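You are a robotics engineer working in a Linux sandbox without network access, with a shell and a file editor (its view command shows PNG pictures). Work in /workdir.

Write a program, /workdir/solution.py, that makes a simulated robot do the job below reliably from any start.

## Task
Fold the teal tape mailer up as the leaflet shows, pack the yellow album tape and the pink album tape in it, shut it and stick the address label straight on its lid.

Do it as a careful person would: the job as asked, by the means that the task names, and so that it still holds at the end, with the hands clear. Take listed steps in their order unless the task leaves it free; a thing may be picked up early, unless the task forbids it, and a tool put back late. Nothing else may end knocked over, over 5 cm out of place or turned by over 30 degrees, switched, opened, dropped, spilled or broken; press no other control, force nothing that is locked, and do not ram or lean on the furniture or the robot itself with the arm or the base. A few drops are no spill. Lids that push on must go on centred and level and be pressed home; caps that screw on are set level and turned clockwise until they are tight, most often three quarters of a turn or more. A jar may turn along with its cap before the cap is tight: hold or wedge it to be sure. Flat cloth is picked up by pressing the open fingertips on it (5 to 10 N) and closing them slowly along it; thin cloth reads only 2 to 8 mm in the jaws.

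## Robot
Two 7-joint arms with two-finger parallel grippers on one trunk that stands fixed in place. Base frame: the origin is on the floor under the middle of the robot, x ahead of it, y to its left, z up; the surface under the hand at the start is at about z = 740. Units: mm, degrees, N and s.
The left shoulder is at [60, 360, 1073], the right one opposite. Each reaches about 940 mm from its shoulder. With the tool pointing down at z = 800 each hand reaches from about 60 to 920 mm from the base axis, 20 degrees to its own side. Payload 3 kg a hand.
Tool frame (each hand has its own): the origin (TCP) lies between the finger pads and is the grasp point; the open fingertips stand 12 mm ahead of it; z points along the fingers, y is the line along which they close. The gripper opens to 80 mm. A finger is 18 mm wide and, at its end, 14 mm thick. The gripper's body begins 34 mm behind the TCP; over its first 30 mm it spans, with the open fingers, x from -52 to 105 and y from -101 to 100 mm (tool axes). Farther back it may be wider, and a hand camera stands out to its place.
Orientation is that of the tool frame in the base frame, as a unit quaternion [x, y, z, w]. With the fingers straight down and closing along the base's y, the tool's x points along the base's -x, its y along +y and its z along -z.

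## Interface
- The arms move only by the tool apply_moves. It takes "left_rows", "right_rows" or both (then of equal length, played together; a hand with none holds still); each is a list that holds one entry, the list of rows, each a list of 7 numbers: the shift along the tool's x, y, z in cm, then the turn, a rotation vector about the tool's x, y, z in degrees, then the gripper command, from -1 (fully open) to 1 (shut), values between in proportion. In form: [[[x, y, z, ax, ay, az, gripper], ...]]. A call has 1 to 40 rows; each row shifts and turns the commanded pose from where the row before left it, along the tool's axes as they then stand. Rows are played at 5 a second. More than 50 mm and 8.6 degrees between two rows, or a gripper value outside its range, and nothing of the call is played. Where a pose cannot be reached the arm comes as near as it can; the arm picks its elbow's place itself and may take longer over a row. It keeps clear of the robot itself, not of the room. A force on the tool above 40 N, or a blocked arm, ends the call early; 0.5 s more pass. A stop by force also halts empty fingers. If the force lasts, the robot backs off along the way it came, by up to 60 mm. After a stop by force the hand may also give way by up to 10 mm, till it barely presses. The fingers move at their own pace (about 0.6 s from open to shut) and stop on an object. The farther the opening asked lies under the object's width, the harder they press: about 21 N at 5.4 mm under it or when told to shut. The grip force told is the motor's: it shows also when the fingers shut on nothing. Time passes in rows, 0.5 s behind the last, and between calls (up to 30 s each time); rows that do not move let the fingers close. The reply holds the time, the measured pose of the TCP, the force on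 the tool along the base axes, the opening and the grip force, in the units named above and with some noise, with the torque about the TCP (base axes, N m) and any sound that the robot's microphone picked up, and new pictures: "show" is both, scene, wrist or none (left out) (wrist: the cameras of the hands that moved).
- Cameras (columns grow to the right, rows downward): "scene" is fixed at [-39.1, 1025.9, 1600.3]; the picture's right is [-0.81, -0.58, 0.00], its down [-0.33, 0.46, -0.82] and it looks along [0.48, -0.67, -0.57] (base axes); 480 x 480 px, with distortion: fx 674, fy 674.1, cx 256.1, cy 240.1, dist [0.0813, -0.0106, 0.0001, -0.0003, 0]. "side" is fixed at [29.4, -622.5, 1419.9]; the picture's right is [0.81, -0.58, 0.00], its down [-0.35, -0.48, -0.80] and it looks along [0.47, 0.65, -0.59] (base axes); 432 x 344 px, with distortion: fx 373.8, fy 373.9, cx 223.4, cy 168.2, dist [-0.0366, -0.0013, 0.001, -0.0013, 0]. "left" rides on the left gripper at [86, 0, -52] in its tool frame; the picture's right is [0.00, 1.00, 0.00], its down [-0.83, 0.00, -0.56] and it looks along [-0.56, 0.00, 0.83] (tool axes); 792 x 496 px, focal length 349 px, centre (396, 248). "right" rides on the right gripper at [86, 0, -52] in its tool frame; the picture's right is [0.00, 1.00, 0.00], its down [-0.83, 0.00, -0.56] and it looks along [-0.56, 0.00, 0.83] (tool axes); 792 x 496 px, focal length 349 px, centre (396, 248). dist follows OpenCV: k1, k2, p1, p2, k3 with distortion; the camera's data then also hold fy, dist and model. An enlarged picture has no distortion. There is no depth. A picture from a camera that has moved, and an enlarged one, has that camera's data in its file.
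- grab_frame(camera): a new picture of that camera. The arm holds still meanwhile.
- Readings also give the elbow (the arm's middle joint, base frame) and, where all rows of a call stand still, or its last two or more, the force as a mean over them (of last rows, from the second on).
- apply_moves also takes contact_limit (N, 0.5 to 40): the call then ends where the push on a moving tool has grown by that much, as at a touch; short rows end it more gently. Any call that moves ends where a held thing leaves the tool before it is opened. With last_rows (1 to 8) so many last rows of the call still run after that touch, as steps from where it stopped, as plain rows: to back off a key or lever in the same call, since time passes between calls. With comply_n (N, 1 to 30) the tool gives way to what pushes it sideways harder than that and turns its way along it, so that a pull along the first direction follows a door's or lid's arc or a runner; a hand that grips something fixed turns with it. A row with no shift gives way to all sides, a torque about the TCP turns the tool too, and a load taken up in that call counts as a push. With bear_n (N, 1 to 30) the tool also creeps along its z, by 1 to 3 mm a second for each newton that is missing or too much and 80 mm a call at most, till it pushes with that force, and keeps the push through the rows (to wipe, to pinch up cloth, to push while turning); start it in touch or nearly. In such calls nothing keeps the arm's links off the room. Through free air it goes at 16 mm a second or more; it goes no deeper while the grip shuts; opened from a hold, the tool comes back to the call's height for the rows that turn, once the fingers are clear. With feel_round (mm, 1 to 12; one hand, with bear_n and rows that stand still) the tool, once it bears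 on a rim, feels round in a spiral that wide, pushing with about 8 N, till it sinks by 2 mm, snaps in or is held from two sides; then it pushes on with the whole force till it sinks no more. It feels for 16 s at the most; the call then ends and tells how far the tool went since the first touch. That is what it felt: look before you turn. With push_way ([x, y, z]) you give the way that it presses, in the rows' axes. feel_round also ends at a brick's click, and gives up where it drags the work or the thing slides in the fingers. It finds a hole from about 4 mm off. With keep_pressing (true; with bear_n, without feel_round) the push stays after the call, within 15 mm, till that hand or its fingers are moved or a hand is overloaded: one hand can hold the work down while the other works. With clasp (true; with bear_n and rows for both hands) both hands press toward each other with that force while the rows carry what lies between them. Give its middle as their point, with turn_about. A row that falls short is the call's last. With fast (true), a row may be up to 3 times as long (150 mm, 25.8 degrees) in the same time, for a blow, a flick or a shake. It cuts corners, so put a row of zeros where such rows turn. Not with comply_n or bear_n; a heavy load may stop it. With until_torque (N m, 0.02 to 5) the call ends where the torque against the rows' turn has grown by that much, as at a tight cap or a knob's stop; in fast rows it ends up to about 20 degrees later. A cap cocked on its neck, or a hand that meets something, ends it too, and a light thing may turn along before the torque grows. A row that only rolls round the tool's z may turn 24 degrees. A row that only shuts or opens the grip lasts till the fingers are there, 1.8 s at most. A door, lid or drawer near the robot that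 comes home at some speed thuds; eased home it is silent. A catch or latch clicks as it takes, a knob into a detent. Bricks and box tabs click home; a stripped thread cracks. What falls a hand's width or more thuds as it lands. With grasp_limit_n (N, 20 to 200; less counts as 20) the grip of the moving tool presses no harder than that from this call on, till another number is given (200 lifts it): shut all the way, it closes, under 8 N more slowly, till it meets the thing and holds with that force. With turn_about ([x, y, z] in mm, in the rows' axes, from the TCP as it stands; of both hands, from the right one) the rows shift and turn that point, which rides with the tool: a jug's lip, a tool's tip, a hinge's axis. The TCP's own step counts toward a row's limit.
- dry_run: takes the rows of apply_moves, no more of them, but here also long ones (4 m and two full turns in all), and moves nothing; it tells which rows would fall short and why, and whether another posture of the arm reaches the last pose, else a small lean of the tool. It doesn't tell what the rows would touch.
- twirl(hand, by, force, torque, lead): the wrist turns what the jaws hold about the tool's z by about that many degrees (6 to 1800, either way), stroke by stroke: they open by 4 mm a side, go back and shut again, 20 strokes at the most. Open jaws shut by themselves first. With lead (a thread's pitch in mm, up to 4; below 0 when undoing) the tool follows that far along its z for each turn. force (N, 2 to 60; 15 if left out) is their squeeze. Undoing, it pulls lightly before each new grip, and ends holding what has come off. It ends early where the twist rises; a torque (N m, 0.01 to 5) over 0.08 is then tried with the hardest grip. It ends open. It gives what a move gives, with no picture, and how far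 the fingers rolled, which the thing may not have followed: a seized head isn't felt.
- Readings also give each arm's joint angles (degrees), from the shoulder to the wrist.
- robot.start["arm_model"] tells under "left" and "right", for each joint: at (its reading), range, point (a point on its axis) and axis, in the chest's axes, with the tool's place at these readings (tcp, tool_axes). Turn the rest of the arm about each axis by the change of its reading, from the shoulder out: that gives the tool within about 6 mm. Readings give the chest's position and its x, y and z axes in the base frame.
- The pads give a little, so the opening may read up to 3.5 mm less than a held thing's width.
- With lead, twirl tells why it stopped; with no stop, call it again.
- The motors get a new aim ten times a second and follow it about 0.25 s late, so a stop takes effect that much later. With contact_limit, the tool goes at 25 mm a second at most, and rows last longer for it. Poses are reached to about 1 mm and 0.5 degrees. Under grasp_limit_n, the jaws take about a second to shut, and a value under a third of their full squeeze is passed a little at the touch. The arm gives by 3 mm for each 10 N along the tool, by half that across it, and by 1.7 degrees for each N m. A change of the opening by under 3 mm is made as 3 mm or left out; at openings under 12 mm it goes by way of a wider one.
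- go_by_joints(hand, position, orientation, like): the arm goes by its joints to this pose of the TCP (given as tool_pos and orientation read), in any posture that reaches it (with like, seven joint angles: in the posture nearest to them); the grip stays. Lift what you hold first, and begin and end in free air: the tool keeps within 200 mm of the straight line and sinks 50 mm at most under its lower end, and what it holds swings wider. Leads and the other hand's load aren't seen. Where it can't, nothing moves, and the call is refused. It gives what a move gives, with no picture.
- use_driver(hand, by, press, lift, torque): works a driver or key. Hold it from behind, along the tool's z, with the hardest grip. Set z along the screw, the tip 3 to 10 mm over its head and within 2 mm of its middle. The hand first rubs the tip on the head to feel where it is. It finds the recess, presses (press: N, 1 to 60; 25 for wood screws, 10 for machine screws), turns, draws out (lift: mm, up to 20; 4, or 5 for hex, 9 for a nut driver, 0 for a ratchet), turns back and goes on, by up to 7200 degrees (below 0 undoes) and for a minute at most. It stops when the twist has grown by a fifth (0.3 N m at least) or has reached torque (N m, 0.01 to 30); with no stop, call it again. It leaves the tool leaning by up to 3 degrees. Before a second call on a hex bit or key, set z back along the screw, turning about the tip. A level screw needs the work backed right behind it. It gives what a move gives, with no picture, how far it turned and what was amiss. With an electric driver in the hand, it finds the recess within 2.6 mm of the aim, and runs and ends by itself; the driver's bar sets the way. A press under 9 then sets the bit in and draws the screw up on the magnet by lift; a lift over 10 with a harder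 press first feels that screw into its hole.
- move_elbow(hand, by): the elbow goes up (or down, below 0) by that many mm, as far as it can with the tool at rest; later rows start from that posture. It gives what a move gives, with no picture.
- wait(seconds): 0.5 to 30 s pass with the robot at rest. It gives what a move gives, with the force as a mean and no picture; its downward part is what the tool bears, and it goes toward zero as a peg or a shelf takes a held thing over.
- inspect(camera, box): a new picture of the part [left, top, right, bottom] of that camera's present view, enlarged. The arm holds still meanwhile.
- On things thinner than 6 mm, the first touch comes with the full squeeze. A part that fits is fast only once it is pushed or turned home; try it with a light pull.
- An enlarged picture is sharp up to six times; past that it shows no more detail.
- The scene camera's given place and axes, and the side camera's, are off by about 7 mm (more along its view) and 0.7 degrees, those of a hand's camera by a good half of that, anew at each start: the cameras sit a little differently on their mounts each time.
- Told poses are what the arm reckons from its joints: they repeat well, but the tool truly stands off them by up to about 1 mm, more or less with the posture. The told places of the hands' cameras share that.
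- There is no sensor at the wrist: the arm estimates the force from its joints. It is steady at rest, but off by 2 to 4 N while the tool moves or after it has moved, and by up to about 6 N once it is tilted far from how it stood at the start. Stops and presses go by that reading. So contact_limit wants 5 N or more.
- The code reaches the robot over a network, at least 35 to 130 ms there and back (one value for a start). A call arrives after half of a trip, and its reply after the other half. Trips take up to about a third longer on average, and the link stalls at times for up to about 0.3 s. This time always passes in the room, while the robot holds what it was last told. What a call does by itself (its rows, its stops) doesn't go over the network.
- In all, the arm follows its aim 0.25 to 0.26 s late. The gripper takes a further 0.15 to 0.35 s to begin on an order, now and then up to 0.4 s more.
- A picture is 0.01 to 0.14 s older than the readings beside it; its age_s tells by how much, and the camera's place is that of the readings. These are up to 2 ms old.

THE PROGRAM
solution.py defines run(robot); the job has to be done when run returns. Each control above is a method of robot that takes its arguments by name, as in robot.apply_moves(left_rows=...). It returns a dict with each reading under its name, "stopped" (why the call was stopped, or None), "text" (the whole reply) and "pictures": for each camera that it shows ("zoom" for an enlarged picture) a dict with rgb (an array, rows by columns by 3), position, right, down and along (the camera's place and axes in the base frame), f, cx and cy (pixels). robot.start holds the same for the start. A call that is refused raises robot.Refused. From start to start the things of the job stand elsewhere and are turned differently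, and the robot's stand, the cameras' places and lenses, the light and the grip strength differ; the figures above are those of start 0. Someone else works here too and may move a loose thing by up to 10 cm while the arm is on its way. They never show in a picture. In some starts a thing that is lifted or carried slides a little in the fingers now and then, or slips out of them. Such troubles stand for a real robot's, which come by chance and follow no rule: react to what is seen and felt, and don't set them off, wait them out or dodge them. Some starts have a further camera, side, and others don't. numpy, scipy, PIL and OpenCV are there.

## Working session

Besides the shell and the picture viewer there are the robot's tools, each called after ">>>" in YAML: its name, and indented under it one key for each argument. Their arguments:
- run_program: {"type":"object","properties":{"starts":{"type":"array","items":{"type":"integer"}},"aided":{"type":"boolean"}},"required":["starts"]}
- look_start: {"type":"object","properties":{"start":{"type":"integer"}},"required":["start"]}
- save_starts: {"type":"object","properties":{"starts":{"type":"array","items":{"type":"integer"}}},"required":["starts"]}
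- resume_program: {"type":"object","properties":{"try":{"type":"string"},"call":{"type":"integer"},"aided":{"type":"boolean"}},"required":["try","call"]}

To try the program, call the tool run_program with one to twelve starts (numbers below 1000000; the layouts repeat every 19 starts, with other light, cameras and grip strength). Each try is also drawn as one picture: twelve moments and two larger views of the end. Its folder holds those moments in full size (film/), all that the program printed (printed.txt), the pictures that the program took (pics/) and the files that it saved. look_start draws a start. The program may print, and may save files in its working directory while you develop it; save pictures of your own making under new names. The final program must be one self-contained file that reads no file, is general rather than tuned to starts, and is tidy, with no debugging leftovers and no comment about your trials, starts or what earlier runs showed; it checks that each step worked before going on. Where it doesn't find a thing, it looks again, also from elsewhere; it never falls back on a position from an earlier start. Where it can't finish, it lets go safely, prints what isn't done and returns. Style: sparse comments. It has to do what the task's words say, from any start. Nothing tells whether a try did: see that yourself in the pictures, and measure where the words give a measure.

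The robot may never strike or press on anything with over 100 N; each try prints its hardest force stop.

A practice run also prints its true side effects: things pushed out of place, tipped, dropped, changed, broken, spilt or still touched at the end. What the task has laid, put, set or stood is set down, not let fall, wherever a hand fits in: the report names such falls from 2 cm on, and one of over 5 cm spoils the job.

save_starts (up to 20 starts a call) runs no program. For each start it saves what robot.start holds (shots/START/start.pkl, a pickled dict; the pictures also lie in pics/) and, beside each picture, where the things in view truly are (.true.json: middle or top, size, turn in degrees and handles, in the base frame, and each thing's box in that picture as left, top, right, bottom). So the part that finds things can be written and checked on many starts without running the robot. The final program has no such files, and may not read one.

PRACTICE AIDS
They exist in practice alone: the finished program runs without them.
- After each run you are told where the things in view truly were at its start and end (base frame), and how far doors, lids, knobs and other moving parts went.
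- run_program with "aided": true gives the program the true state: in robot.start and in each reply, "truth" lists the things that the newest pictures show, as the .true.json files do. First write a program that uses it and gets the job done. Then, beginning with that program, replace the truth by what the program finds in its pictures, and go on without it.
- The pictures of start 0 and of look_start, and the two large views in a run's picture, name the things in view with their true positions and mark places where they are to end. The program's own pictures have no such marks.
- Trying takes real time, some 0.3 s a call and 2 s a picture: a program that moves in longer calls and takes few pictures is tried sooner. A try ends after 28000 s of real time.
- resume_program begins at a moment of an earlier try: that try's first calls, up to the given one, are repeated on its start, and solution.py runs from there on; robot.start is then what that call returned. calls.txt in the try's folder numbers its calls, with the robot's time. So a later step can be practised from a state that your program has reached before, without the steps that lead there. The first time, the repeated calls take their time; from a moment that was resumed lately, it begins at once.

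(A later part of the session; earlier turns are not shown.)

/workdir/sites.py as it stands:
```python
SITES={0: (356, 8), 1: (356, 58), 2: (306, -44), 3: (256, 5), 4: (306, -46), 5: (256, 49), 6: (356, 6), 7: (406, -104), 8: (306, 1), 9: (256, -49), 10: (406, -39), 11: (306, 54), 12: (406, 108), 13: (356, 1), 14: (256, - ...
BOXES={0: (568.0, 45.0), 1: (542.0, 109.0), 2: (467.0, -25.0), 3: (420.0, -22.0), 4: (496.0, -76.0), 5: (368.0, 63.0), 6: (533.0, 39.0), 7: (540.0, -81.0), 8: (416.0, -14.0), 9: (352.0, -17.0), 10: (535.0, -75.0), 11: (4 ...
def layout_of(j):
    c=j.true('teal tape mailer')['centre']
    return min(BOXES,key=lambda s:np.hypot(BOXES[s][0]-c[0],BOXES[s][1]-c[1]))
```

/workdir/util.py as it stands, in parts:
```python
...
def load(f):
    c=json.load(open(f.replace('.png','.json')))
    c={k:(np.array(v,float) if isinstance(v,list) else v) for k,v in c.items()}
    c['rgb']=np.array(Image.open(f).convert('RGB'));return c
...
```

```bash
cd /workdir; cat p_eyes.py; cat dev.py; cat mk.py; cat e_full.py; cat tr.sh
```

```text
# ---- seeing

def teal(r, g, b):
    return np.clip((g - r) / (g + r + 20) / 0.4, -0.1, 1.5)


def wood(r, g, b):
    return np.clip((r - g) / (r + g + 20) / 0.15, -0.2, 1.3)


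def not_wood(r, g, b):
    return -wood(r, g, b)


def rosy(r, g, b):
    return (r + b - 2 * g) / (r + g + b + 30)


def pale(r, g, b):
    return np.sqrt((r + g + b) / 300)


def colour(r, g, b):
    return 4 * np.log(np.dstack([r, g, b]) + 25)


def block(us, vs, zs):
    return np.array([(u, v, z) for u in us for v in vs for z in zs], float)


class Shape:
    """Convex parts, or else anticlockwise chains of edges, inside which a feature of the picture is higher than outside."""

    def __init__(self, feature, *parts, convex=True):
        self.feature, self.parts, self.convex = feature, [np.array(part, float) for part in parts], convex

    def outline(self, eye, spacing):
        """Points on the outline as it is seen from eye, with their outward normals."""
        points, normals = [], []
        for part in self.parts:
            if self.convex:
                order = ConvexHull((part - eye)[:, :2] / (eye - part)[:, 2:]).vertices
                part = part[[*order, order[0]]]
            for a, b in zip(part, part[1:]):
                n = max(1, round(np.linalg.norm(b - a) / spacing))
                normal = np.cross(b - a, eye - a)
                points += [a + (b - a) * (k + 0.5) / n for k in range(n)]
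                normals += [normal / np.linalg.norm(normal)] * n
        return np.array(points), np.array(normals)


HALF = [(282.7, 0), (282.7, 52), (276, 66), (262, 72.6), (227, 72.6), (221, 78.5), (202.5, 129), (167, 129), (144, 114), (127, 96), (119, 80),
        (115.5, 87), (114, 112), (99.5, 137.5), (58, 137.5), (57.7, 150), (53.8, 151), (50.7, 215.5), (-50.7, 215.5), (-53.8, 151), (-57.7, 150),
        (-58, 137.5), (-99.5, 137.5), (-114, 112), (-115.5, 87), (-117.6, 85), (-117.6, 11), (-110, 7.3), (-107, 0)]
BLANK = Shape(teal, [(u, v, 2.8) for u, v in HALF], [(u, -v, 2.8) for u, v in HALF[::-1]], convex=False)
WINGS = Shape(teal, [(u - 56.5, v, 1.4) for u, v in HALF[3:11]], [(u - 56.5, -v, 1.4) for u, v in HALF[10:2:-1]], convex=False)
BOX = Shape(teal, block((-58, 58), (-89.4, 89.4), (0, 63)), block((-54.3, 58), (-89.4, 89.4), [62.5]))
MAT_FRONT = Shape(not_wood, [(0, 560, 0), (0, -560, 0)], convex=False)
MAT_END = Shape(not_wood, [(220, 0, 0), (0, 0, 0)], convex=False)
HOLDER = Shape(wood, block((-60, 60), (-62.5, 62.5), (0, 8)))
TAPE_TOP = block((-54.5, 54.5), (-8.5, 8.5), [78])
ON_FEEDER = Shape(pale, block((-45, 45), (-30, 30), [75]))
ON_LID = Shape(pale, block((-45, 45), (-30, 30), [0]))
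HANGING = Shape(pale, [(-30, -30, 0), (0, -30, -2), (30, -30, -6), (30, 30, -6), (0, 30, -2), (-30, 30, 0)], convex=False)


class View:
    """A picture from a hand's camera. mount is the shift and turn by which that camera sits off its told place."""

    def __init__(self, picture, mount, opening):
        self.rgb, self.mount, self.shift, self.features = picture['rgb'].astype(np.float32), mount, np.zeros(3), {}
        self.position = np.array(picture['position'], float)
        self.axes = np.array([picture[k] for k in ('right', 'down', 'along')], float).T
        self.f, self.centre = picture['f'], vec(picture['cx'], picture['cy']) - 0.5
        row, column = np.indices(self.rgb.shape[:2])
        aside, low = abs(column - picture['cx']), row - 332
        self.fingers = (low > 0) & (aside > 1.65 * opening - 25) & (aside < 1.8 * opening + 73 + low * (0.7 + 0.006 * opening))

    def eye(self):
        return self.position + self.shift + self.axes @ self.mount[:3]

    def pixels(self, points):
        local = (points - self.eye()) @ (self.axes @ rot(self.mount[3:], 1))
        return self.centre + self.f * local[..., :2] / np.maximum(local[..., 2:], 1e-3)

    def sample(self, feature, points, blur=0.7):
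        """The feature at a table of points; nan where they are not in sight."""
        if (feature, blur) not in self.features:
            image = cv2.GaussianBlur(feature(*cv2.split(self.rgb)), (0, 0), blur)
            image[self.fingers] = np.nan
            self.features[feature, blur] = image
        where = np.clip(self.pixels(points), -9, 9999).astype(np.float32)
        return cv2.remap(self.features[feature, blur], where, None, cv2.INTER_LINEAR, borderValue=(np.nan,) * 3)

    def mean(self, feature, frame, us, vs, zs):
        values = self.sample(feature, frame.origin + block(us, vs, zs)[None] @ frame.axes.T)
        return np.nansum(values) / max(np.isfinite(values).sum(), 1)

    def step(self, shape, points, across, blur=0.7):
        """How much the feature falls across these points; for colour, how much it changes."""
        change = self.sample(shape.feature, points - across, blur) - self.sample(shape.feature, points + across, blur)
        return change if change.ndim == 2 else np.linalg.norm(change, axis=2)

    def match(self, shape, origin, axes, reach):
        """The outline points that have an edge within reach, its pixels and normals, and how many points are in sight."""
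        points, normals = shape.outline((self.eye() - origin) @ axes, 5)
        placed, normals = origin + points @ axes.T, normals @ axes.T
        pixel = normals * np.linalg.norm(placed - self.eye(), axis=1)[:, None] / self.f
        offsets = np.arange(-reach, reach + 0.1, 0.25)
        steps = self.step(shape, placed[:, None] + offsets[:, None] * pixel[:, None], 1.5 * pixel[:, None])
        seen = np.isfinite(steps).all(1)
        best = np.nan_to_num(steps * (1 - 0.3 * (offsets / reach) ** 2)).argmax(1)
        good = seen & (steps[range(len(best)), best] > 0.15) & (abs(offsets[best]) < reach)
        found = placed + offsets[best, None] * pixel
        outward = self.pixels(found + pixel) - self.pixels(found)
        return points[good], self.pixels(found)[good], outward[good] / np.linalg.norm(outward[good], axis=1)[:, None], seen.sum()


def scan(views, shape, near, reach, pitch, turns):
    """The frame near this one in which the shape's outline shows best, and how well it shows."""
    steps = [np.arange(-r, r + 0.1, pitch) for r in np.broadcast_to(reach, 2)]
    origins, best = near.origin + block(*steps, [0]), (-np.inf, near)
    for turn in turns:
        axes, total, count = rot(Z, near.yaw + turn), 0, 0
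        for view in views:
            points, normals = shape.outline((view.eye() - near.origin) @ axes, max(1.5 * pitch, 6))
            fall = view.step(shape, origins[:, None] + points @ axes.T, pitch * normals @ axes.T, max(pitch / 3, 0.7))
            total, count = total + np.nansum(np.minimum(fall, 1), axis=1), count + np.isfinite(fall).sum(1) + 0.25 * len(points)
        score = total / count
        if score.max() > best[0]:
            best = score.max(), Frame(origins[score.argmax()], near.yaw + turn)
    return best[1], best[0]


def fit(views, shape, origin, axes, reaches, give=(30, 30, 0.2, 0.03, 0.03, 10), slack=()):
    """The shift and turn in its own axes that lay the shape on the edges seen, and the share of its outline that fits.
    give is how far each of them may be expected to go; slack lists further (array, give) to be found along with them."""
    x = np.concatenate([np.zeros(6)] + [array for array, _ in slack])
    sigma = np.concatenate([give] + [spread for _, spread in slack])

    def misses(x):
        at = 6
        for array, _ in slack:
            array[:], at = x[at:at + len(array)], at + len(array)
        p, M = origin + axes @ x[:3], axes @ rot(x[3:6], 1)
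        return np.concatenate([np.sum((view.pixels(p + points @ M.T) - pixels) * normals, axis=1)
                               for view, (points, pixels, normals, _) in zip(views, matches)])

    for reach in reaches:
        matches = [view.match(shape, origin + axes @ x[:3], axes @ rot(x[3:6], 1), reach) for view in views]
        x = least_squares(lambda x: np.r_[reach / 2 * np.arctan(misses(x) * 3 / reach), x / sigma], x, x_scale=sigma, max_nfev=15).x
        missed = abs(misses(x))
    return x[:6], np.sum(missed < 2) / max(sum(m[3] for m in matches), 20)


def settle(views, shape, frame, reaches=(5, 3), **how):
    x, share = fit(views, shape, frame.origin, frame.axes, reaches, **how)
    return Frame(frame.at(x[0], x[1], 0), frame.yaw + x[5]), share


def locate(views, shape, near, reach, turn, pitch=8):
    """Where the shape lies, within reach mm and turn degrees of near, and the share of its outline that fits there."""
    frame, _ = scan(views, shape, near, reach, pitch, np.arange(-turn, turn + 1, 6))
    frame, _ = scan(views, shape, frame, 1.5 * pitch, pitch / 4, np.arange(-4.5, 5, 1.5))
    return settle(views, shape, frame)
# ---- dev shim
import pickle, base64
LOG=[];SNAPS=[]
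class Counted:
    def __init__(s, r, n=0):
        s.r=r; s.n=n; s.start=r.start; s.Refused=r.Refused; s.truth=r.start.get('truth',[]); s.known={t['name']:t for t in s.truth}
    def __getattr__(s, k):
        f=getattr(s.r,k)
        def g(**kw):
            o=f(**kw); s.n+=1
            if isinstance(o,dict) and 'left_joint angles' in o: LOG.append((k,kw,{q:v for q,v in o.items() if q not in('pictures','truth')}))
            if isinstance(o,dict) and o.get('truth'): s.truth=o['truth']; s.known.update({t['name']:t for t in s.truth})
            return o
        return g
ABBR={'front wall':'fw','back wall':'bw','lid':'lid','tuck flap':'tuck'}
def _tr(self):
    o=[]; head=[]
    for t in self.robot.truth:
        n=t['name'].replace('teal tape mailer','').strip()
        if 'now' in t:
            v=t['now']; k=ABBR.get(n) or ''.join(w[0] for w in n.split())
            if abs(v)>=1.5 and (abs(v-90)>=1.5 or k in('lid','tuck','llw','rlw') or k not in self.done90): o.append(f"{k}={v:.0f}")
            if abs(v-90)<1.5: self.done90.add(k)
            else: self.done90.discard(k)
        elif n=='' and self.box is not None:
            c=self.box.local(t['centre']); head=[f"box({c[0]:.0f},{c[1]:.0f},{c[2]:.0f}) y{t['yaw']+90-self.box.yaw:.0f} t{t['tilt']}"]
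        elif ('album' in n or n=='address label') and self.box is not None and 'centre' in t:
            c=self.box.local(t['centre'])
            if np.hypot(c[0],c[1])<150: o.append(f"~{n[0].upper()}({c[0]:.0f},{c[1]:.0f},{c[2]:.0f})y{t['yaw']-self.box.yaw:.0f}t{t['tilt']}")
    A={t['name'][17:]:t['now'] for t in self.robot.truth if 'now' in t}
    for h in SIDE:
        if all(h+k in A for k in(' outer wall',' wall top',' inner wall')):
            a=np.cumsum([A[h+k] for k in(' outer wall',' wall top',' inner wall')])
            if a[2]>240 and getattr(self,'locking',None)==h: head.append(f"tab({88+vec(61.5,6.5,62)@cos(a):.1f},{1.4+vec(61.5,6.5,62)@sin(a):.1f})o{a[0]:.1f}")
    return ' '.join(head+sorted(o))
def _tell(self,tag,*hands):
    if not hasattr(self,'done90'): self.done90=set()
    self.locking=hands[0] if hands and tag[:2] in('ho','sq','pr','lk') else None
    a=self.arms; r=a.last; f=self.box or Frame((0,0,740),0); o=[]
    for h in hands:
        p,M=a.pose(h); q=f.local(p+M@vec(0,0,12)); F=f.axes.T@a.force(h)
        o.append(f"{h[0].upper()}({q[0]:.0f},{q[1]:.0f},{q[2]:.1f}) F({F[0]:.0f},{F[1]:.0f},{F[2]:.0f}) w{a.width(h)}")
    snd=[l for l in r['text'].split('\n') if any(k in l for k in('sound','click','thud'))]
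    with open('trace.txt','a') as fh: print(f"{tag} #{self.robot.n} t{r['clock']:.0f}",*o,_tr(self),*snd,file=fh)
    if tag in('fail','end'): print(tag,f"t{r['clock']:.0f}",*o,_tr(self))
def _true(self,name): return self.robot.known.get(name)
def _tframe(self,name,add=90):
    t=_true(self,name); return Frame((*t['centre'][:2],740),t['yaw']+add)
def _mark(self,name):
    import cloudless
def _enc(v):
    if type(v).__module__ in('builtins','numpy'):
        return {k:_enc(x) for k,x in v.items()} if type(v) is dict else [_enc(x) for x in v] if type(v) is list else v
    return {'__cls':type(v).__name__,'d':{k:_enc(x) for k,x in v.__dict__.items() if k not in('robot','arms')}}
def _dec(v,j):
    if type(v) is dict and '__cls' in v:
        o=object.__new__(globals()[v['__cls']]); o.__dict__.update({k:_dec(x,j) for k,x in v['d'].items()})
        if v['__cls']=='Eyes': o.robot=j.robot
        return o
    return {k:_dec(x,j) for k,x in v.items()} if type(v) is dict else [_dec(x,j) for x in v] if type(v) is list else v
def _mark(self,name):
    st={k:_enc(v) for k,v in self.__dict__.items() if k not in('robot','arms','go','wait')}
    pickle.dump(dict(n=self.robot.n,aim=self.arms.aim,goal=self.arms.goal,st=st,known=self.robot.known),open(f'ck_{name}.pkl','wb'))
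    with open('trace.txt','a') as fh: print(f'[ck {name} #{self.robot.n}]',file=fh)
_look0=Job.look
def _look(self,*cams):
    if 'MOCK' in globals(): return [None]*len(cams)
    out=[]
    for c in cams:
        out+=_look0(self,c)
        SNAPS.append(dict(n=self.robot.n,cam=c,known=dict(self.robot.known),truth=self.robot.truth,box=self.box and (self.box.origin,self.box.yaw),pose=self.arms.pose(c),w=self.arms.width(c),mount=self.mounts[c].copy(),skew=self.skew,line=__import__('sys')._getframe(1).f_code.co_name))
    return out
def _seen(self,what,f,share):
    o=f'  > {what} {share:.2f}'
    if f is not None:
        o+=f' ({f.origin[0]:.0f},{f.origin[1]:.0f},{f.yaw:.0f})'; K=self.robot.known; T=None
        if K and 'mailer' in what: T=self.tframe('teal tape mailer')
        if K and 'label' in what and 'address label' in K: T=self.tframe('address label')
        if K and 'tapes' in what and len(self.slots)==2 and 'pink album tape' in K and 'yellow album tape' in K:
            y,p=(self.tframe(c+' album tape',0) for c in('yellow','pink')); T=Frame((y.origin+p.origin)/2,y.yaw)
        if T: d=T.local(f.origin); o+=f' err({d[0]:.1f},{d[1]:.1f},{(f.yaw-T.yaw+90)%180-90:.1f})'
    if 'MOCK' not in globals():
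        with open('trace.txt','a') as fh: print(o,file=fh)
Job.look=_look; Job.seen=_seen; Job.snap=_look
def _note(self,lines,stop):
    o=[re.sub(r'out of reach, approached as far as the arm can: ','short ',t)[:170] for t in lines if 'out of reach' in t]+([stop[:90]] if stop else [])
    if o and 'MOCK' not in globals():
        with open('trace.txt','a') as fh: print('  !',self.robot.n,*o,file=fh)
Arms.note=_note
Job.tell=_tell; Job.true=_true; Job.tframe=_tframe; Job.mark=_mark
def begin(robot):
    ck=pickle.loads(base64.b64decode(CK)) if CK else None
    robot.start.setdefault('pictures',{})
    j=Job(Counted(robot,ck['n'] if ck else 0))
    if ck:
        j.arms.aim={h:(*a,ck['gap'][h]) for h,a in ck['aim'].items()} if 'gap' in ck else ck['aim']
        j.arms.goal=dict(j.arms.aim)
        j.robot.known={**ck['known'],**j.robot.known}
        for k,v in ck['st'].items(): setattr(j,k,_dec(v,j))
    return j
def run(robot):
    j=begin(robot)
    try: experiment(j)
    except Failed as e:
        print('FAILED',e); j.tell('fail','left','right')
        with suppress(Failed): j.let_go()
    if 'MOCK' not in globals(): pickle.dump(LOG,open('log.pkl','wb')); pickle.dump(SNAPS,open('snaps.pkl','wb'))
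def mock_lid(j):
    f=j.box
    MOCK.extra['lid']=np.array([f.at(u,v,z) for u in(55,58) for v,z in((-77,62),(77,62),(-129,105),(129,105),(-129,148),(129,148),(-73,228),(73,228))])
def mock_took(j):
    del MOCK.O['yellow a' if 'yellow a' in MOCK.O else 'pink alb']
def mock_eyes(j):
    G=globals(); MOCK.free=True
    def rack():
        y,p=(j.tframe(c+' album tape',0) for c in('yellow','pink')); return Frame((y.origin+p.origin)/2,y.yaw)
    def find(self,what,search,least):
        if os.environ.get('AGAIN'):
            for place in ((445, 185, 325, 25, 20), (415, 285, 325, -20, 20)): self.look_from(*place)
            self.tell('again')
        if what=='the mat': e,l=SITES[MOCK.layout]; return Frame((e+4,l+617,740),0)
        if what=='the flat mailer': self.look_from(470,140,290,110,0); self.tell('P2'); return j.tframe('teal tape mailer')
        if what=='the mailer': return self.box
        if what=='the label': return j.tframe('address label')
        return rack() if 'tapes' in what else self.label_place()
    class V:
        def mean(s,f,fr,us,vs,zs): return vs[0]/100 if f is rosy else f is wood
    Job.find=find; Job.spot_tapes=lambda s,*a:(rack(),1); Job.spot_mat=lambda s,v:(None,0); Job.look=lambda s,*h:[V() for _ in h]; Job.calibrate=lambda s,v,f:(f,1)
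    G['settle']=G['locate']=lambda v,s,f,*a,**k:(f,1); G['fit']=lambda *a,**k:(np.zeros(6),1)
import os
import sys,base64,glob,pickle,os
def source(exp='exp.py',ck=''):
    return ''.join(open(f).read() for f in('p_base.py','p_eyes.py','p_job.py','dev.py') if os.path.exists(f))+f'CK={ck!r}\n'+open(exp).read()
if __name__=='__main__':
    ck=''
    if len(sys.argv)>2:
        a=sys.argv[1].split(':'); d=glob.glob(f'runs/{int(a[0]):03d}_*'+('' if len(a)<2 else 'start'+a[1]))[0]; raw=open(f'{d}/ck_{sys.argv[2]}.pkl','rb').read(); ck=base64.b64encode(raw).decode()
        print('resume',d[5:],pickle.loads(raw)['n'])
    s=source(ck=ck); compile(s,'s','exec'); open('solution.py','w').write(s)
def experiment(j):
    if 'MOCK' in globals(): mock_eyes(j)
    j.erect(); j.pack(); j.close(); j.label(); j.tell('end')
#!/bin/bash
sed 's/ #[0-9]* t[0-9]*//; s/heard: //' runs/$1_*$2/trace.txt | cut -c1-${3:-170}
```

```bash
cd /workdir; ./tr.sh 091 129 200 | tail -22; echo ------; for s in 116 130 127; do echo == $s; ./tr.sh 091 $s 200 | grep -B2 -A2 '^  !' | head -40; done
```

```text
  ! 30 stopped in row 9 (right hand): the force on the tool changed by as much as was asked; the 
stood L(101,21,7.7) F(-1,1,4) w80.0 R(-58,-60,32.4) F(-2,-1,2) w2.9 box(0,-3,2) y0 t0 fw=89
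slid R(-56,-60,33.8) F(-3,-0,0) w2.9 box(1,-4,2) y0 t1 bw=8 fw=88
[ck slid #32]
lid L(210,35,5.1) F(-2,-0,13) w50.2 box(1,-4,2) y0 t1 bw=2 fw=88 lid=-2
T100 R(66,-60,141.2) F(0,-8,16) w2.9 box(68,-4,57) y0 t100 bw=100 fw=-33
off R(66,-60,141.0) F(0,-5,16) w2.9 box(69,-4,57) y0 t100 bw=100 fw=-34
T138 R(151,-60,105.0) F(-0,-3,7) w2.9 box(96,-4,41) y0 t140 bw=137 fw=-27 lid=3 row=-2
turned R(-56,-60,33.8) F(-2,-0,1) w2.9 box(1,-5,2) y0 t1 bw=65 fw=89
  > back wall 67 0.97
[ck turned #39]
be L(61,105,38.6) F(0,1,1) w80.0 box(1,-5,2) y0 t1 bw=66
be1 L(-4,91,39.4) F(2,2,2) w60.0 box(0,-5,2) y0 t1 bw=84 lbe=61
be140 L(34,70,44.4) F(-0,0,1) w0.0 box(1,-6,2) y-1 t1 bw=69 lbe=123
bef L(-0,110,89.2) F(0,-0,1) w0.0 box(1,-5,2) y0 t1 lbe=69
take L(-57,69,24.3) F(2,1,1) w2.9 box(0,-5,2) y0 t1 bw=68 fw=88 lbe=69
handed L(-60,69,23.1) F(-1,0,2) w2.9 box(1,-5,2) y0 t0 bw=69 fw=79 lbe=69
[ck handed #48]
slid L(-60,69,23.9) F(-0,-0,2) w2.9 box(0,-5,2) y0 t1 bw=69 fw=79 lbe=69
  ! 50 stopped in row 11 (right hand): the arm was blocked (arm near the robot's body); the comma
  ! 51 stopped in row 5 (right hand): the arm was blocked (arm near the robot's body); the comman
fail L(-61,69,24.1) F(0,1,2) w2.9 R(-11,-123,139.0) F(-1,-1,-2) w79.8 box(0,-6,2) y0 t1 fw=79 lbe=69
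------
== 116
lean7 L(-54,69,26.5) F(-4,-2,5) w2.7 box(0,-2,4) y-1 t2 bw=92 fw=92 lbe=70 lfe=-2 lid=8 llw=-7 tuck=7
square L(-53,69,27.3) F(-3,-2,8) w2.7 box(0,-2,4) y0 t3 bw=92 fw=92 lbe=70 lfe=-2
  ! 64 stopped in row 15 (right hand): the force on the tool passed its limit at 40 N (the readin
r90 R(-8,-123,109.5) F(-2,0,1) w36.1 box(3,-2,7) y1 t3 fw=92 lbe=74 lfe=-2 low=2 rbe=89 rfe=89 riw=3 rlw=4 row=86 rwt=3
hooked R(1,-78,25.4) F(-3,3,3) w36.1 box(4,0,5) y1 t3 tab(55.8,9.0)o89.5 bw=90 fw=91 lbe=74 lfe=-2 riw=84 row=90 rwt=71
--
sq0 R(-1,-84,24.0) F(-6,2,2) w9.0 box(3,0,3) y2 t1 tab(81.9,4.1)o90.4 lbe=71 lfe=-2 riw=119 rlw=4 rwt=60
sq8 R(0,-84,25.3) F(-7,-0,3) w10.1 box(4,1,4) y2 t1 tab(82.0,3.3)o90.4 lbe=71 lfe=-2 riw=112 rwt=68
  ! 70 right hand short row 1 (row 1: the arm can't take that pose from this posture; short by 0.0 mm and 3.0 degrees)
press R(1,-88,20.2) F(-4,16,24) w14.9 box(1,-2,2) y1 t0 tab(80.4,3.5)o89.9 bw=82 lbe=71 lfe=-2 riw=112 rwt=67
press R(1,-89,19.9) F(-5,14,32) w14.9 box(1,-2,2) y1 t0 tab(80.3,3.2)o89.8 bw=82 lbe=71 lfe=-2 riw=109 rwt=70
== 130
lean7 L(-54,69,27.4) F(-5,1,9) w2.9 box(0,4,4) y0 t2 bw=92 fw=92 lbe=75 lid=8 llw=-4 tuck=10
square L(-53,68,28.2) F(-3,-0,10) w2.9 box(1,4,4) y0 t3 bw=92 fw=92 lbe=75
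  ! 63 stopped in row 15 (right hand): the force on the tool passed its limit at 42 N (the readin
r90 R(-9,-123,109.6) F(0,-1,1) w36.0 box(5,7,5) y1 t3 fw=91 lbe=79 rbe=89 rfe=89 riw=2 rlw=5 row=83 rwt=3
hooked R(-0,-77,26.2) F(0,3,4) w36.4 box(5,6,4) y1 t3 tab(59.2,4.0)o90.2 bw=89 lbe=79 riw=60 row=90 rwt=99
== 127
```

```bash
cd /workdir; for s in 114 118; do echo == $s; ./tr.sh 091 $s 200 | tail -18; cat runs/091_start$s/printed.txt | head -20;  done; ls runs/091_start114 runs/091_start114/pics | head -60
```

```text
== 114
slid R(-57,-56,41.4) F(-5,-1,0) w3.0 box(0,1,2) y0 t1 bw=89 lid=-3 liw=94 riw=99 rlw=4 rwt=80
tray box(0,1,1) y0 t0 lid=-3 liw=94 lwt=85 rlw=4 rwt=80
[ck tray #97]
  > the mailer 0.63 (440,38,0) err(0.2,-1.6,0.0)
  > the holder with the tapes 1.00 (491,-377,44) err(2.5,1.1,-0.5)
  > close tapes 0.96 0.99 (491,-377,43) err(2.0,0.9,-0.5)
tape R(26,-390,64.2) F(-4,-1,2) w16.7 box(-0,2,1) y-0 t0 lwt=85 rlw=4
  > follow mailer 0.50 (440,38,-0) err(-0.3,-1.8,-0.0)
in R(10,0,54.4) F(-5,0,2) w16.7 box(-0,2,1) y-0 t0 lid=-3 liw=94 lwt=85 riw=99 rwt=80 ~Y(22,3,37)y-90t124
out R(-46,-275,325.0) F(-4,-1,1) w80.2 box(1,2,1) y-0 t0 lid=-4 liw=94 lwt=85 rlw=4 rwt=80 ~Y(8,2,11)y-89t180
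  > tape in -0.10
  > the mailer 0.62 (442,38,-0) err(0.6,-1.8,-0.0)
  > the holder with the tapes 1.00 (491,-377,43)
  > close tapes 1.00 1.00 (492,-377,44)
tape R(74,-441,64.3) F(-3,-1,4) w16.7 box(-1,2,1) y0 t0 ~Y(6,2,11)y-89t180
  ! 124 stopped in row 12 (right hand): the held thing left the tool; the commanded pose is now th
  > follow mailer 0.63 (441,38,-0) err(0.2,-1.8,-0.1)
fail L(-47,196,324.9) F(1,-2,1) w79.8 R(-79,0,146.3) F(-1,-2,2) w0.0 box(-1,2,1) y0 t0 lid=-4 liw=94 lwt=85 riw=99 rwt=80 ~Y(6,2,11)y-89t180
FAILED the tape is not in the right hand
fail t291 L(-47,196,324.9) F(1,-2,1) w79.8 R(-79,0,146.3) F(-1,-2,2) w0.0 box(-1,2,1) y0 t0 lid=-4 liw=94 lwt=85 riw=99 rwt=80 ~Y(6,2,11)y-89t180
== 118
r90 L(-7,123,109.4) F(-0,-1,0) w35.9 box(0,0,2) y0 t1 fw=89 liw=3 low=86 lwt=3 riw=92 rwt=87
hooked L(0,77,26.4) F(-1,-3,1) w35.9 box(0,-1,1) y0 t0 tab(51.8,7.4)o90.2 bw=88 liw=52 low=90 lwt=99 riw=92 rwt=87
[ck hookedleft #93]
sq L(1,84,26.1) F(0,-6,4) w9.9 box(1,0,2) y0 t0 tab(82.0,3.8)o90.2 liw=117 lwt=63 riw=92 rwt=87
sq0 L(1,85,25.8) F(-1,-2,4) w9.2 box(1,0,2) y0 t0 tab(82.0,3.1)o90.0 liw=110 lwt=70 riw=92 rwt=87
sq8 L(2,86,25.3) F(0,1,2) w10.6 box(1,-1,2) y0 t0 tab(82.0,2.0)o90.4 liw=101 lwt=80 riw=92 rwt=87 click, click
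press L(-0,91,19.0) F(-2,-9,16) w14.0 box(0,3,1) y1 t0 tab(81.9,2.0)o89.7 liw=100 lwt=81 riw=92 rwt=87
slid R(-57,-55,41.6) F(0,-1,0) w3.0 box(1,0,3) y0 t1 bw=89 lid=-7 liw=98 riw=92 rlw=9 rwt=87
tray box(0,0,1) y0 t0 lid=-7 liw=98 lwt=81 rlw=9 rwt=87
[ck tray #106]
  > the mailer 0.63 (440,-4,0) err(-0.2,0.7,0.3)
  > the holder with the tapes 0.93 (458,-380,-8) err(0.6,-0.2,0.1)
  > close tapes 1.07 0.99 (458,-379,-8) err(1.3,-0.3,-0.1)
tape R(22,-340,64.6) F(1,-0,0) w16.6 box(0,-1,1) y-0 t0 riw=92 rlw=9 rwt=87
  ! 115 stopped in row 11 (right hand): the held thing left the tool; the commanded pose is now th
  > follow mailer 0.55 (440,-4,-0) err(-0.0,0.6,-0.0)
fail L(-44,194,325.1) F(-0,-2,-1) w79.6 R(-52,-1,144.0) F(-1,-1,-0) w0.0 box(0,-1,1) y-0 t0 lid=-7 liw=98 lwt=81 riw=92 rlw=9 rwt=87
  ! 119 stopped in row 3 (right hand): the force on the tool changed by as much as was asked; the 
FAILED the tape is not in the right hand
fail t285 L(-44,194,325.1) F(-0,-2,-1) w79.6 R(-52,-1,144.0) F(-1,-1,-0) w0.0 box(0,-1,1) y-0 t0 lid=-7 liw=98 lwt=81 riw=92 rlw=9 rwt=87
runs/091_start114:
calls.txt
ck_first.pkl
ck_handed.pkl
ck_hookedleft.pkl
ck_hookedright.pkl
ck_raised.pkl
ck_raised2.pkl
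ck_slid.pkl
ck_tray.pkl
ck_turned.pkl
film
film.png
log.pkl
pics
printed.txt
snaps.pkl
solution.py
trace.txt

runs/091_start114/pics:
000_left.json
000_left.png
000_right.json
000_right.png
000_scene.json
000_scene.png
000_side.json
000_side.png
005_left.json
005_left.png
006_right.json
006_right.png
011_left.json
011_left.png
012_right.json
012_right.png
015_left.json
015_left.png
016_right.json
016_right.png
021_left.json
021_left.png
022_right.json
022_right.png
025_left.json
025_left.png
026_right.json
026_right.png
052_left.json
052_left.png
129_left.json
129_left.png
130_right.json
130_right.png
131_left.json
131_left.png
132_right.json
132_right.png
135_right.json
```

```bash
cd /workdir; cat vt.py; ls data | tr '\n' ' '; ls runs/091_start114/film runs/091_start118/pics | tr '\n' ' '; tail -25 runs/091_start114/calls.txt | cut -c1-150
```

```text
import json,glob,pickle,time,sys,os
from PIL import Image
exec(open('p_base.py').read()+open('p_eyes.py').read())
from sites import SITES
def pic(f):
    c=json.load(open(f[:-4]+'.json')); c['rgb']=np.array(Image.open(f).convert('RGB')); return c
class D:
    def __init__(s,d):
        s.d=d; s.start=int(d.split('start')[1]); s.mounts={h:np.zeros(6) for h in SIDE}
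        s.files=[f for f in sorted(glob.glob(d+'/*.png')) if not os.path.basename(f).startswith('000')]
        s.snaps=pickle.load(open(d+'/snaps.pkl','rb')) if os.path.exists(d+'/snaps.pkl') else None
        if not s.snaps: s.snaps=None
        s.known=s.snaps[3]['known'] if s.snaps else pickle.load(open(d+'/known.pkl','rb'))
        if os.path.exists(d+'/mounts.pkl'): s.mounts=pickle.load(open(d+'/mounts.pkl','rb'))
    def view(s,i,w=80):
        f=s.files[i]; return View(pic(f),s.mounts['left' if 'left' in f else 'right'],w)
    def true(s,name,i=None,add=90):
        t=(s.known if i is None else s.snaps[i]['known'])[name]; return Frame((*t['centre'][:2],740),t['yaw']+add)
def diff(f,g,mod=360):
    d=g.local(f.origin); return f"({d[0]:5.1f},{d[1]:5.1f},{(f.yaw-g.yaw+mod/2)%mod-mod/2:5.1f})"
def draw(view,shape,origin,axes,col=(255,0,0),im=None,k=1):
    if im is None: im=cv2.resize(view.rgb.astype(np.uint8),None,fx=k,fy=k,interpolation=cv2.INTER_CUBIC)
    P,_=shape.outline((view.eye()-origin)@axes,4)
    for u,v in (view.pixels(origin+P@axes.T)+.5)*k-.5:
        if abs(u)<1e4 and abs(v)<1e4: cv2.circle(im,(int(round(u)),int(round(v))),1,col,-1)
    return im
def sheet(ims,cols,out='v/a.png',w=None):
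    if w: ims=[cv2.resize(i,(w,i.shape[0]*w//i.shape[1]),interpolation=cv2.INTER_AREA) for i in ims]
    ims=ims+[0*ims[0]]*(-len(ims)%cols)
    Image.fromarray(np.concatenate([np.concatenate(ims[i:i+cols],1) for i in range(0,len(ims),cols)])).save(out)
079_start13 079_start14 079_start15 079_start16 079_start17 079_start3 079_start4 079_start5 079_start8 079_start9 080_start14 080_start16 080_start3 080_start7 081_start33 081_start35 081_start41 081_start62 082_start36 082_start50 082_start51 082_start53 083_start57 083_start58 083_start59 083_start61 083_start63 083_start64 083_start65 083_start66 083_start67 083_start68 083_start72 083_start75 086_start67 086_start68 086_start72 086_start76 086_start78 086_start80 086_start82 086_start83 086_start85 086_start88 086_start89 086_start94 088_start100 088_start101 088_start103 088_start105 088_start106 088_start107 088_start109 088_start110 088_start111 088_start112 088_start96 088_start98 091_start114 091_start116 091_start118 091_start119 091_start121 091_start123 091_start126 091_start127 091_start128 091_start129 091_start130 091_start132 runs/091_start114/film: 00_0s.png 01_16s.png 02_39s.png 03_57s.png 04_76s.png 05_95s.png 06_125s.png 07_148s.png 08_176s.png 09_208s.png 10_263s.png 11_306s.png  runs/091_start118/pics: 000_left.json 000_left.png 000_right.json 000_right.png 000_scene.json 000_scene.png 000_side.json 000_side.png 005_left.json 005_left.png 006_right.json 006_right.png 011_left.json 011_left.png 012_right.json 012_right.png 015_left.json 015_left.png 016_right.json 016_right.png 021_left.json 021_left.png 022_right.json 022_right.png 025_left.json 025_left.png 026_right.json 026_right.png 051_left.json 051_left.png 136_left.json 136_left.png 137_right.json 137_right.png 138_left.json 138_left.png 139_right.json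 139_right.png 142_right.json 142_right.png 147_left.json 147_left.png 148_right.json 148_right.png 108 259.2 s grab_frame
109 261.0 s apply_moves
110 262.6 s apply_moves
111 266.4 s apply_moves
112 269.4 s apply_moves
113 270.2 s go_by_joints
114 270.2 s grab_frame
115 270.4 s grab_frame
116 270.5 s grab_frame
117 270.6 s grab_frame
118 270.9 s grab_frame
119 271.0 s grab_frame
120 276.2 s apply_moves
121 276.2 s grab_frame
122 280.3 s apply_moves
123 281.9 s apply_moves
124 284.7 s apply_moves
125 290.7 s apply_moves
126 290.7 s grab_frame
127 290.8 s grab_frame
128 296.9 s apply_moves
129 300.7 s apply_moves
130 303.9 s apply_moves
131 304.7 s go_by_joints
132 305.5 s go_by_joints
```

View /workdir/runs/091_start118/film.png

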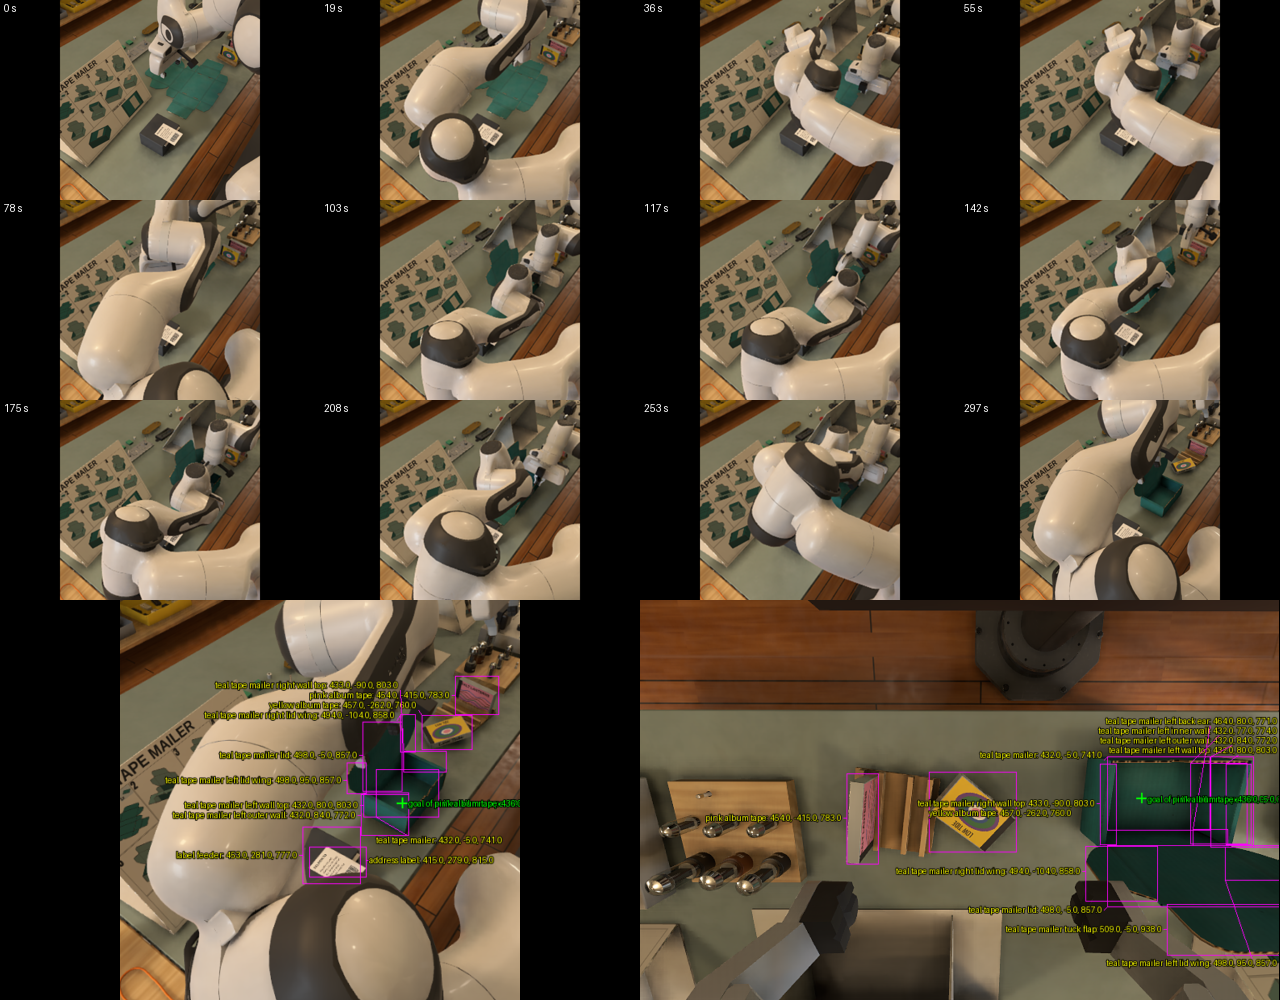

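```bash
cd /workdir; ls runs/091_start114/pics | tail -12 | tr '\n' ' '; ls runs/083_start58/pics 2>/dev/null| tail -8 | tr '\n' ' '; python3 - <<'E'
from PIL import Image
import glob
for r in ('091_start114','091_start118','083_start58'):
    im=Image.open(f'runs/{r}/film.png'); print(im.size)
ims=[Image.open(f'runs/{r}/film.png').crop((640,700,1280,1000)).resize((1280,600)) for r in ('091_start114','083_start58')]
o=Image.new('RGB',(1280,1200)); o.paste(ims[0],(0,0)); o.paste(ims[1],(0,600)); o.save('v/a.png')
E
python3 - <<'E'
import pickle
s=pickle.load(open('/workdir/runs/091_start118/snaps.pkl','rb'))
for t in s[-1]['known'].values():
    if 'mailer' not in t['name']: print(t)
E
```

```text
150_right.json 150_right.png 151_left.json 151_left.png 152_right.json 152_right.png 154_right.json 154_right.png 160_left.json 160_left.png 161_right.json 161_right.png 122_right.json 122_right.png 125_right.json 125_right.png 131_left.json 131_left.png 132_right.json 132_right.png (1280, 1000)
(1280, 1000)
(1280, 1000)
{'name': 'yellow album tape', 'centre': [457.0, -262.0, 760.0], 'size': [109.0, 70.0, 17.0], 'yaw': -131.0, 'tilt': 12, 'foot_top_z': [740.0, 779.0]}
{'name': 'pink album tape', 'centre': [454.0, -415.0, 783.0], 'size': [109.0, 70.0, 17.0], 'yaw': 172.0, 'tilt': 90, 'foot_top_z': [748.0, 818.0]}
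{'name': 'address label', 'centre': [415.0, 279.0, 815.0], 'size': [60.0, 90.0, 0.0], 'yaw': -87.0, 'tilt': 0, 'foot_top_z': [814.0, 816.0]}
{'name': 'label feeder', 'centre': [453.0, 281.0, 777.0], 'size': [120.0, 118.0, 75.0], 'yaw': -87.0, 'tilt': 0, 'foot_top_z': [740.0, 815.0]}
{'name': 'tape holder', 'centre': [459.0, -380.0, 751.0], 'size': [120.0, 125.0, 22.0], 'yaw': 172.0, 'tilt': 0, 'foot_top_z': [740.0, 762.0]}
{'name': 'power tube', 'centre': [535.0, -557.0, 794.0], 'size': [33.0, 33.0, 88.0], 'yaw': -90.0, 'tilt': 0, 'foot_top_z': [749.0, 838.0]}
{'name': 'preamp tube', 'centre': [470.0, -557.0, 780.0], 'size': [22.0, 22.0, 55.0], 'yaw': -90.0, 'tilt': 0, 'foot_top_z': [753.0, 808.0]}
{'name': 'rectifier tube', 'centre': [535.0, -615.0, 788.0], 'size': [33.0, 33.0, 76.0], 'yaw': -90.0, 'tilt': 0, 'foot_top_z': [749.0, 826.0]}
{'name': 'tube block', 'centre': [490.0, -615.0, 750.0], 'size': [170.0, 160.0, 20.0], 'yaw': -90.0, 'tilt': 0, 'foot_top_z': [740.0, 760.0]}
{'name': 'pickup leaflet', 'centre': [726.0, -420.0, 873.0], 'size': [420.0, 193.0, 265.0], 'yaw': 90.0, 'tilt': 0, 'foot_top_z': [740.0, 1005.0]}
```

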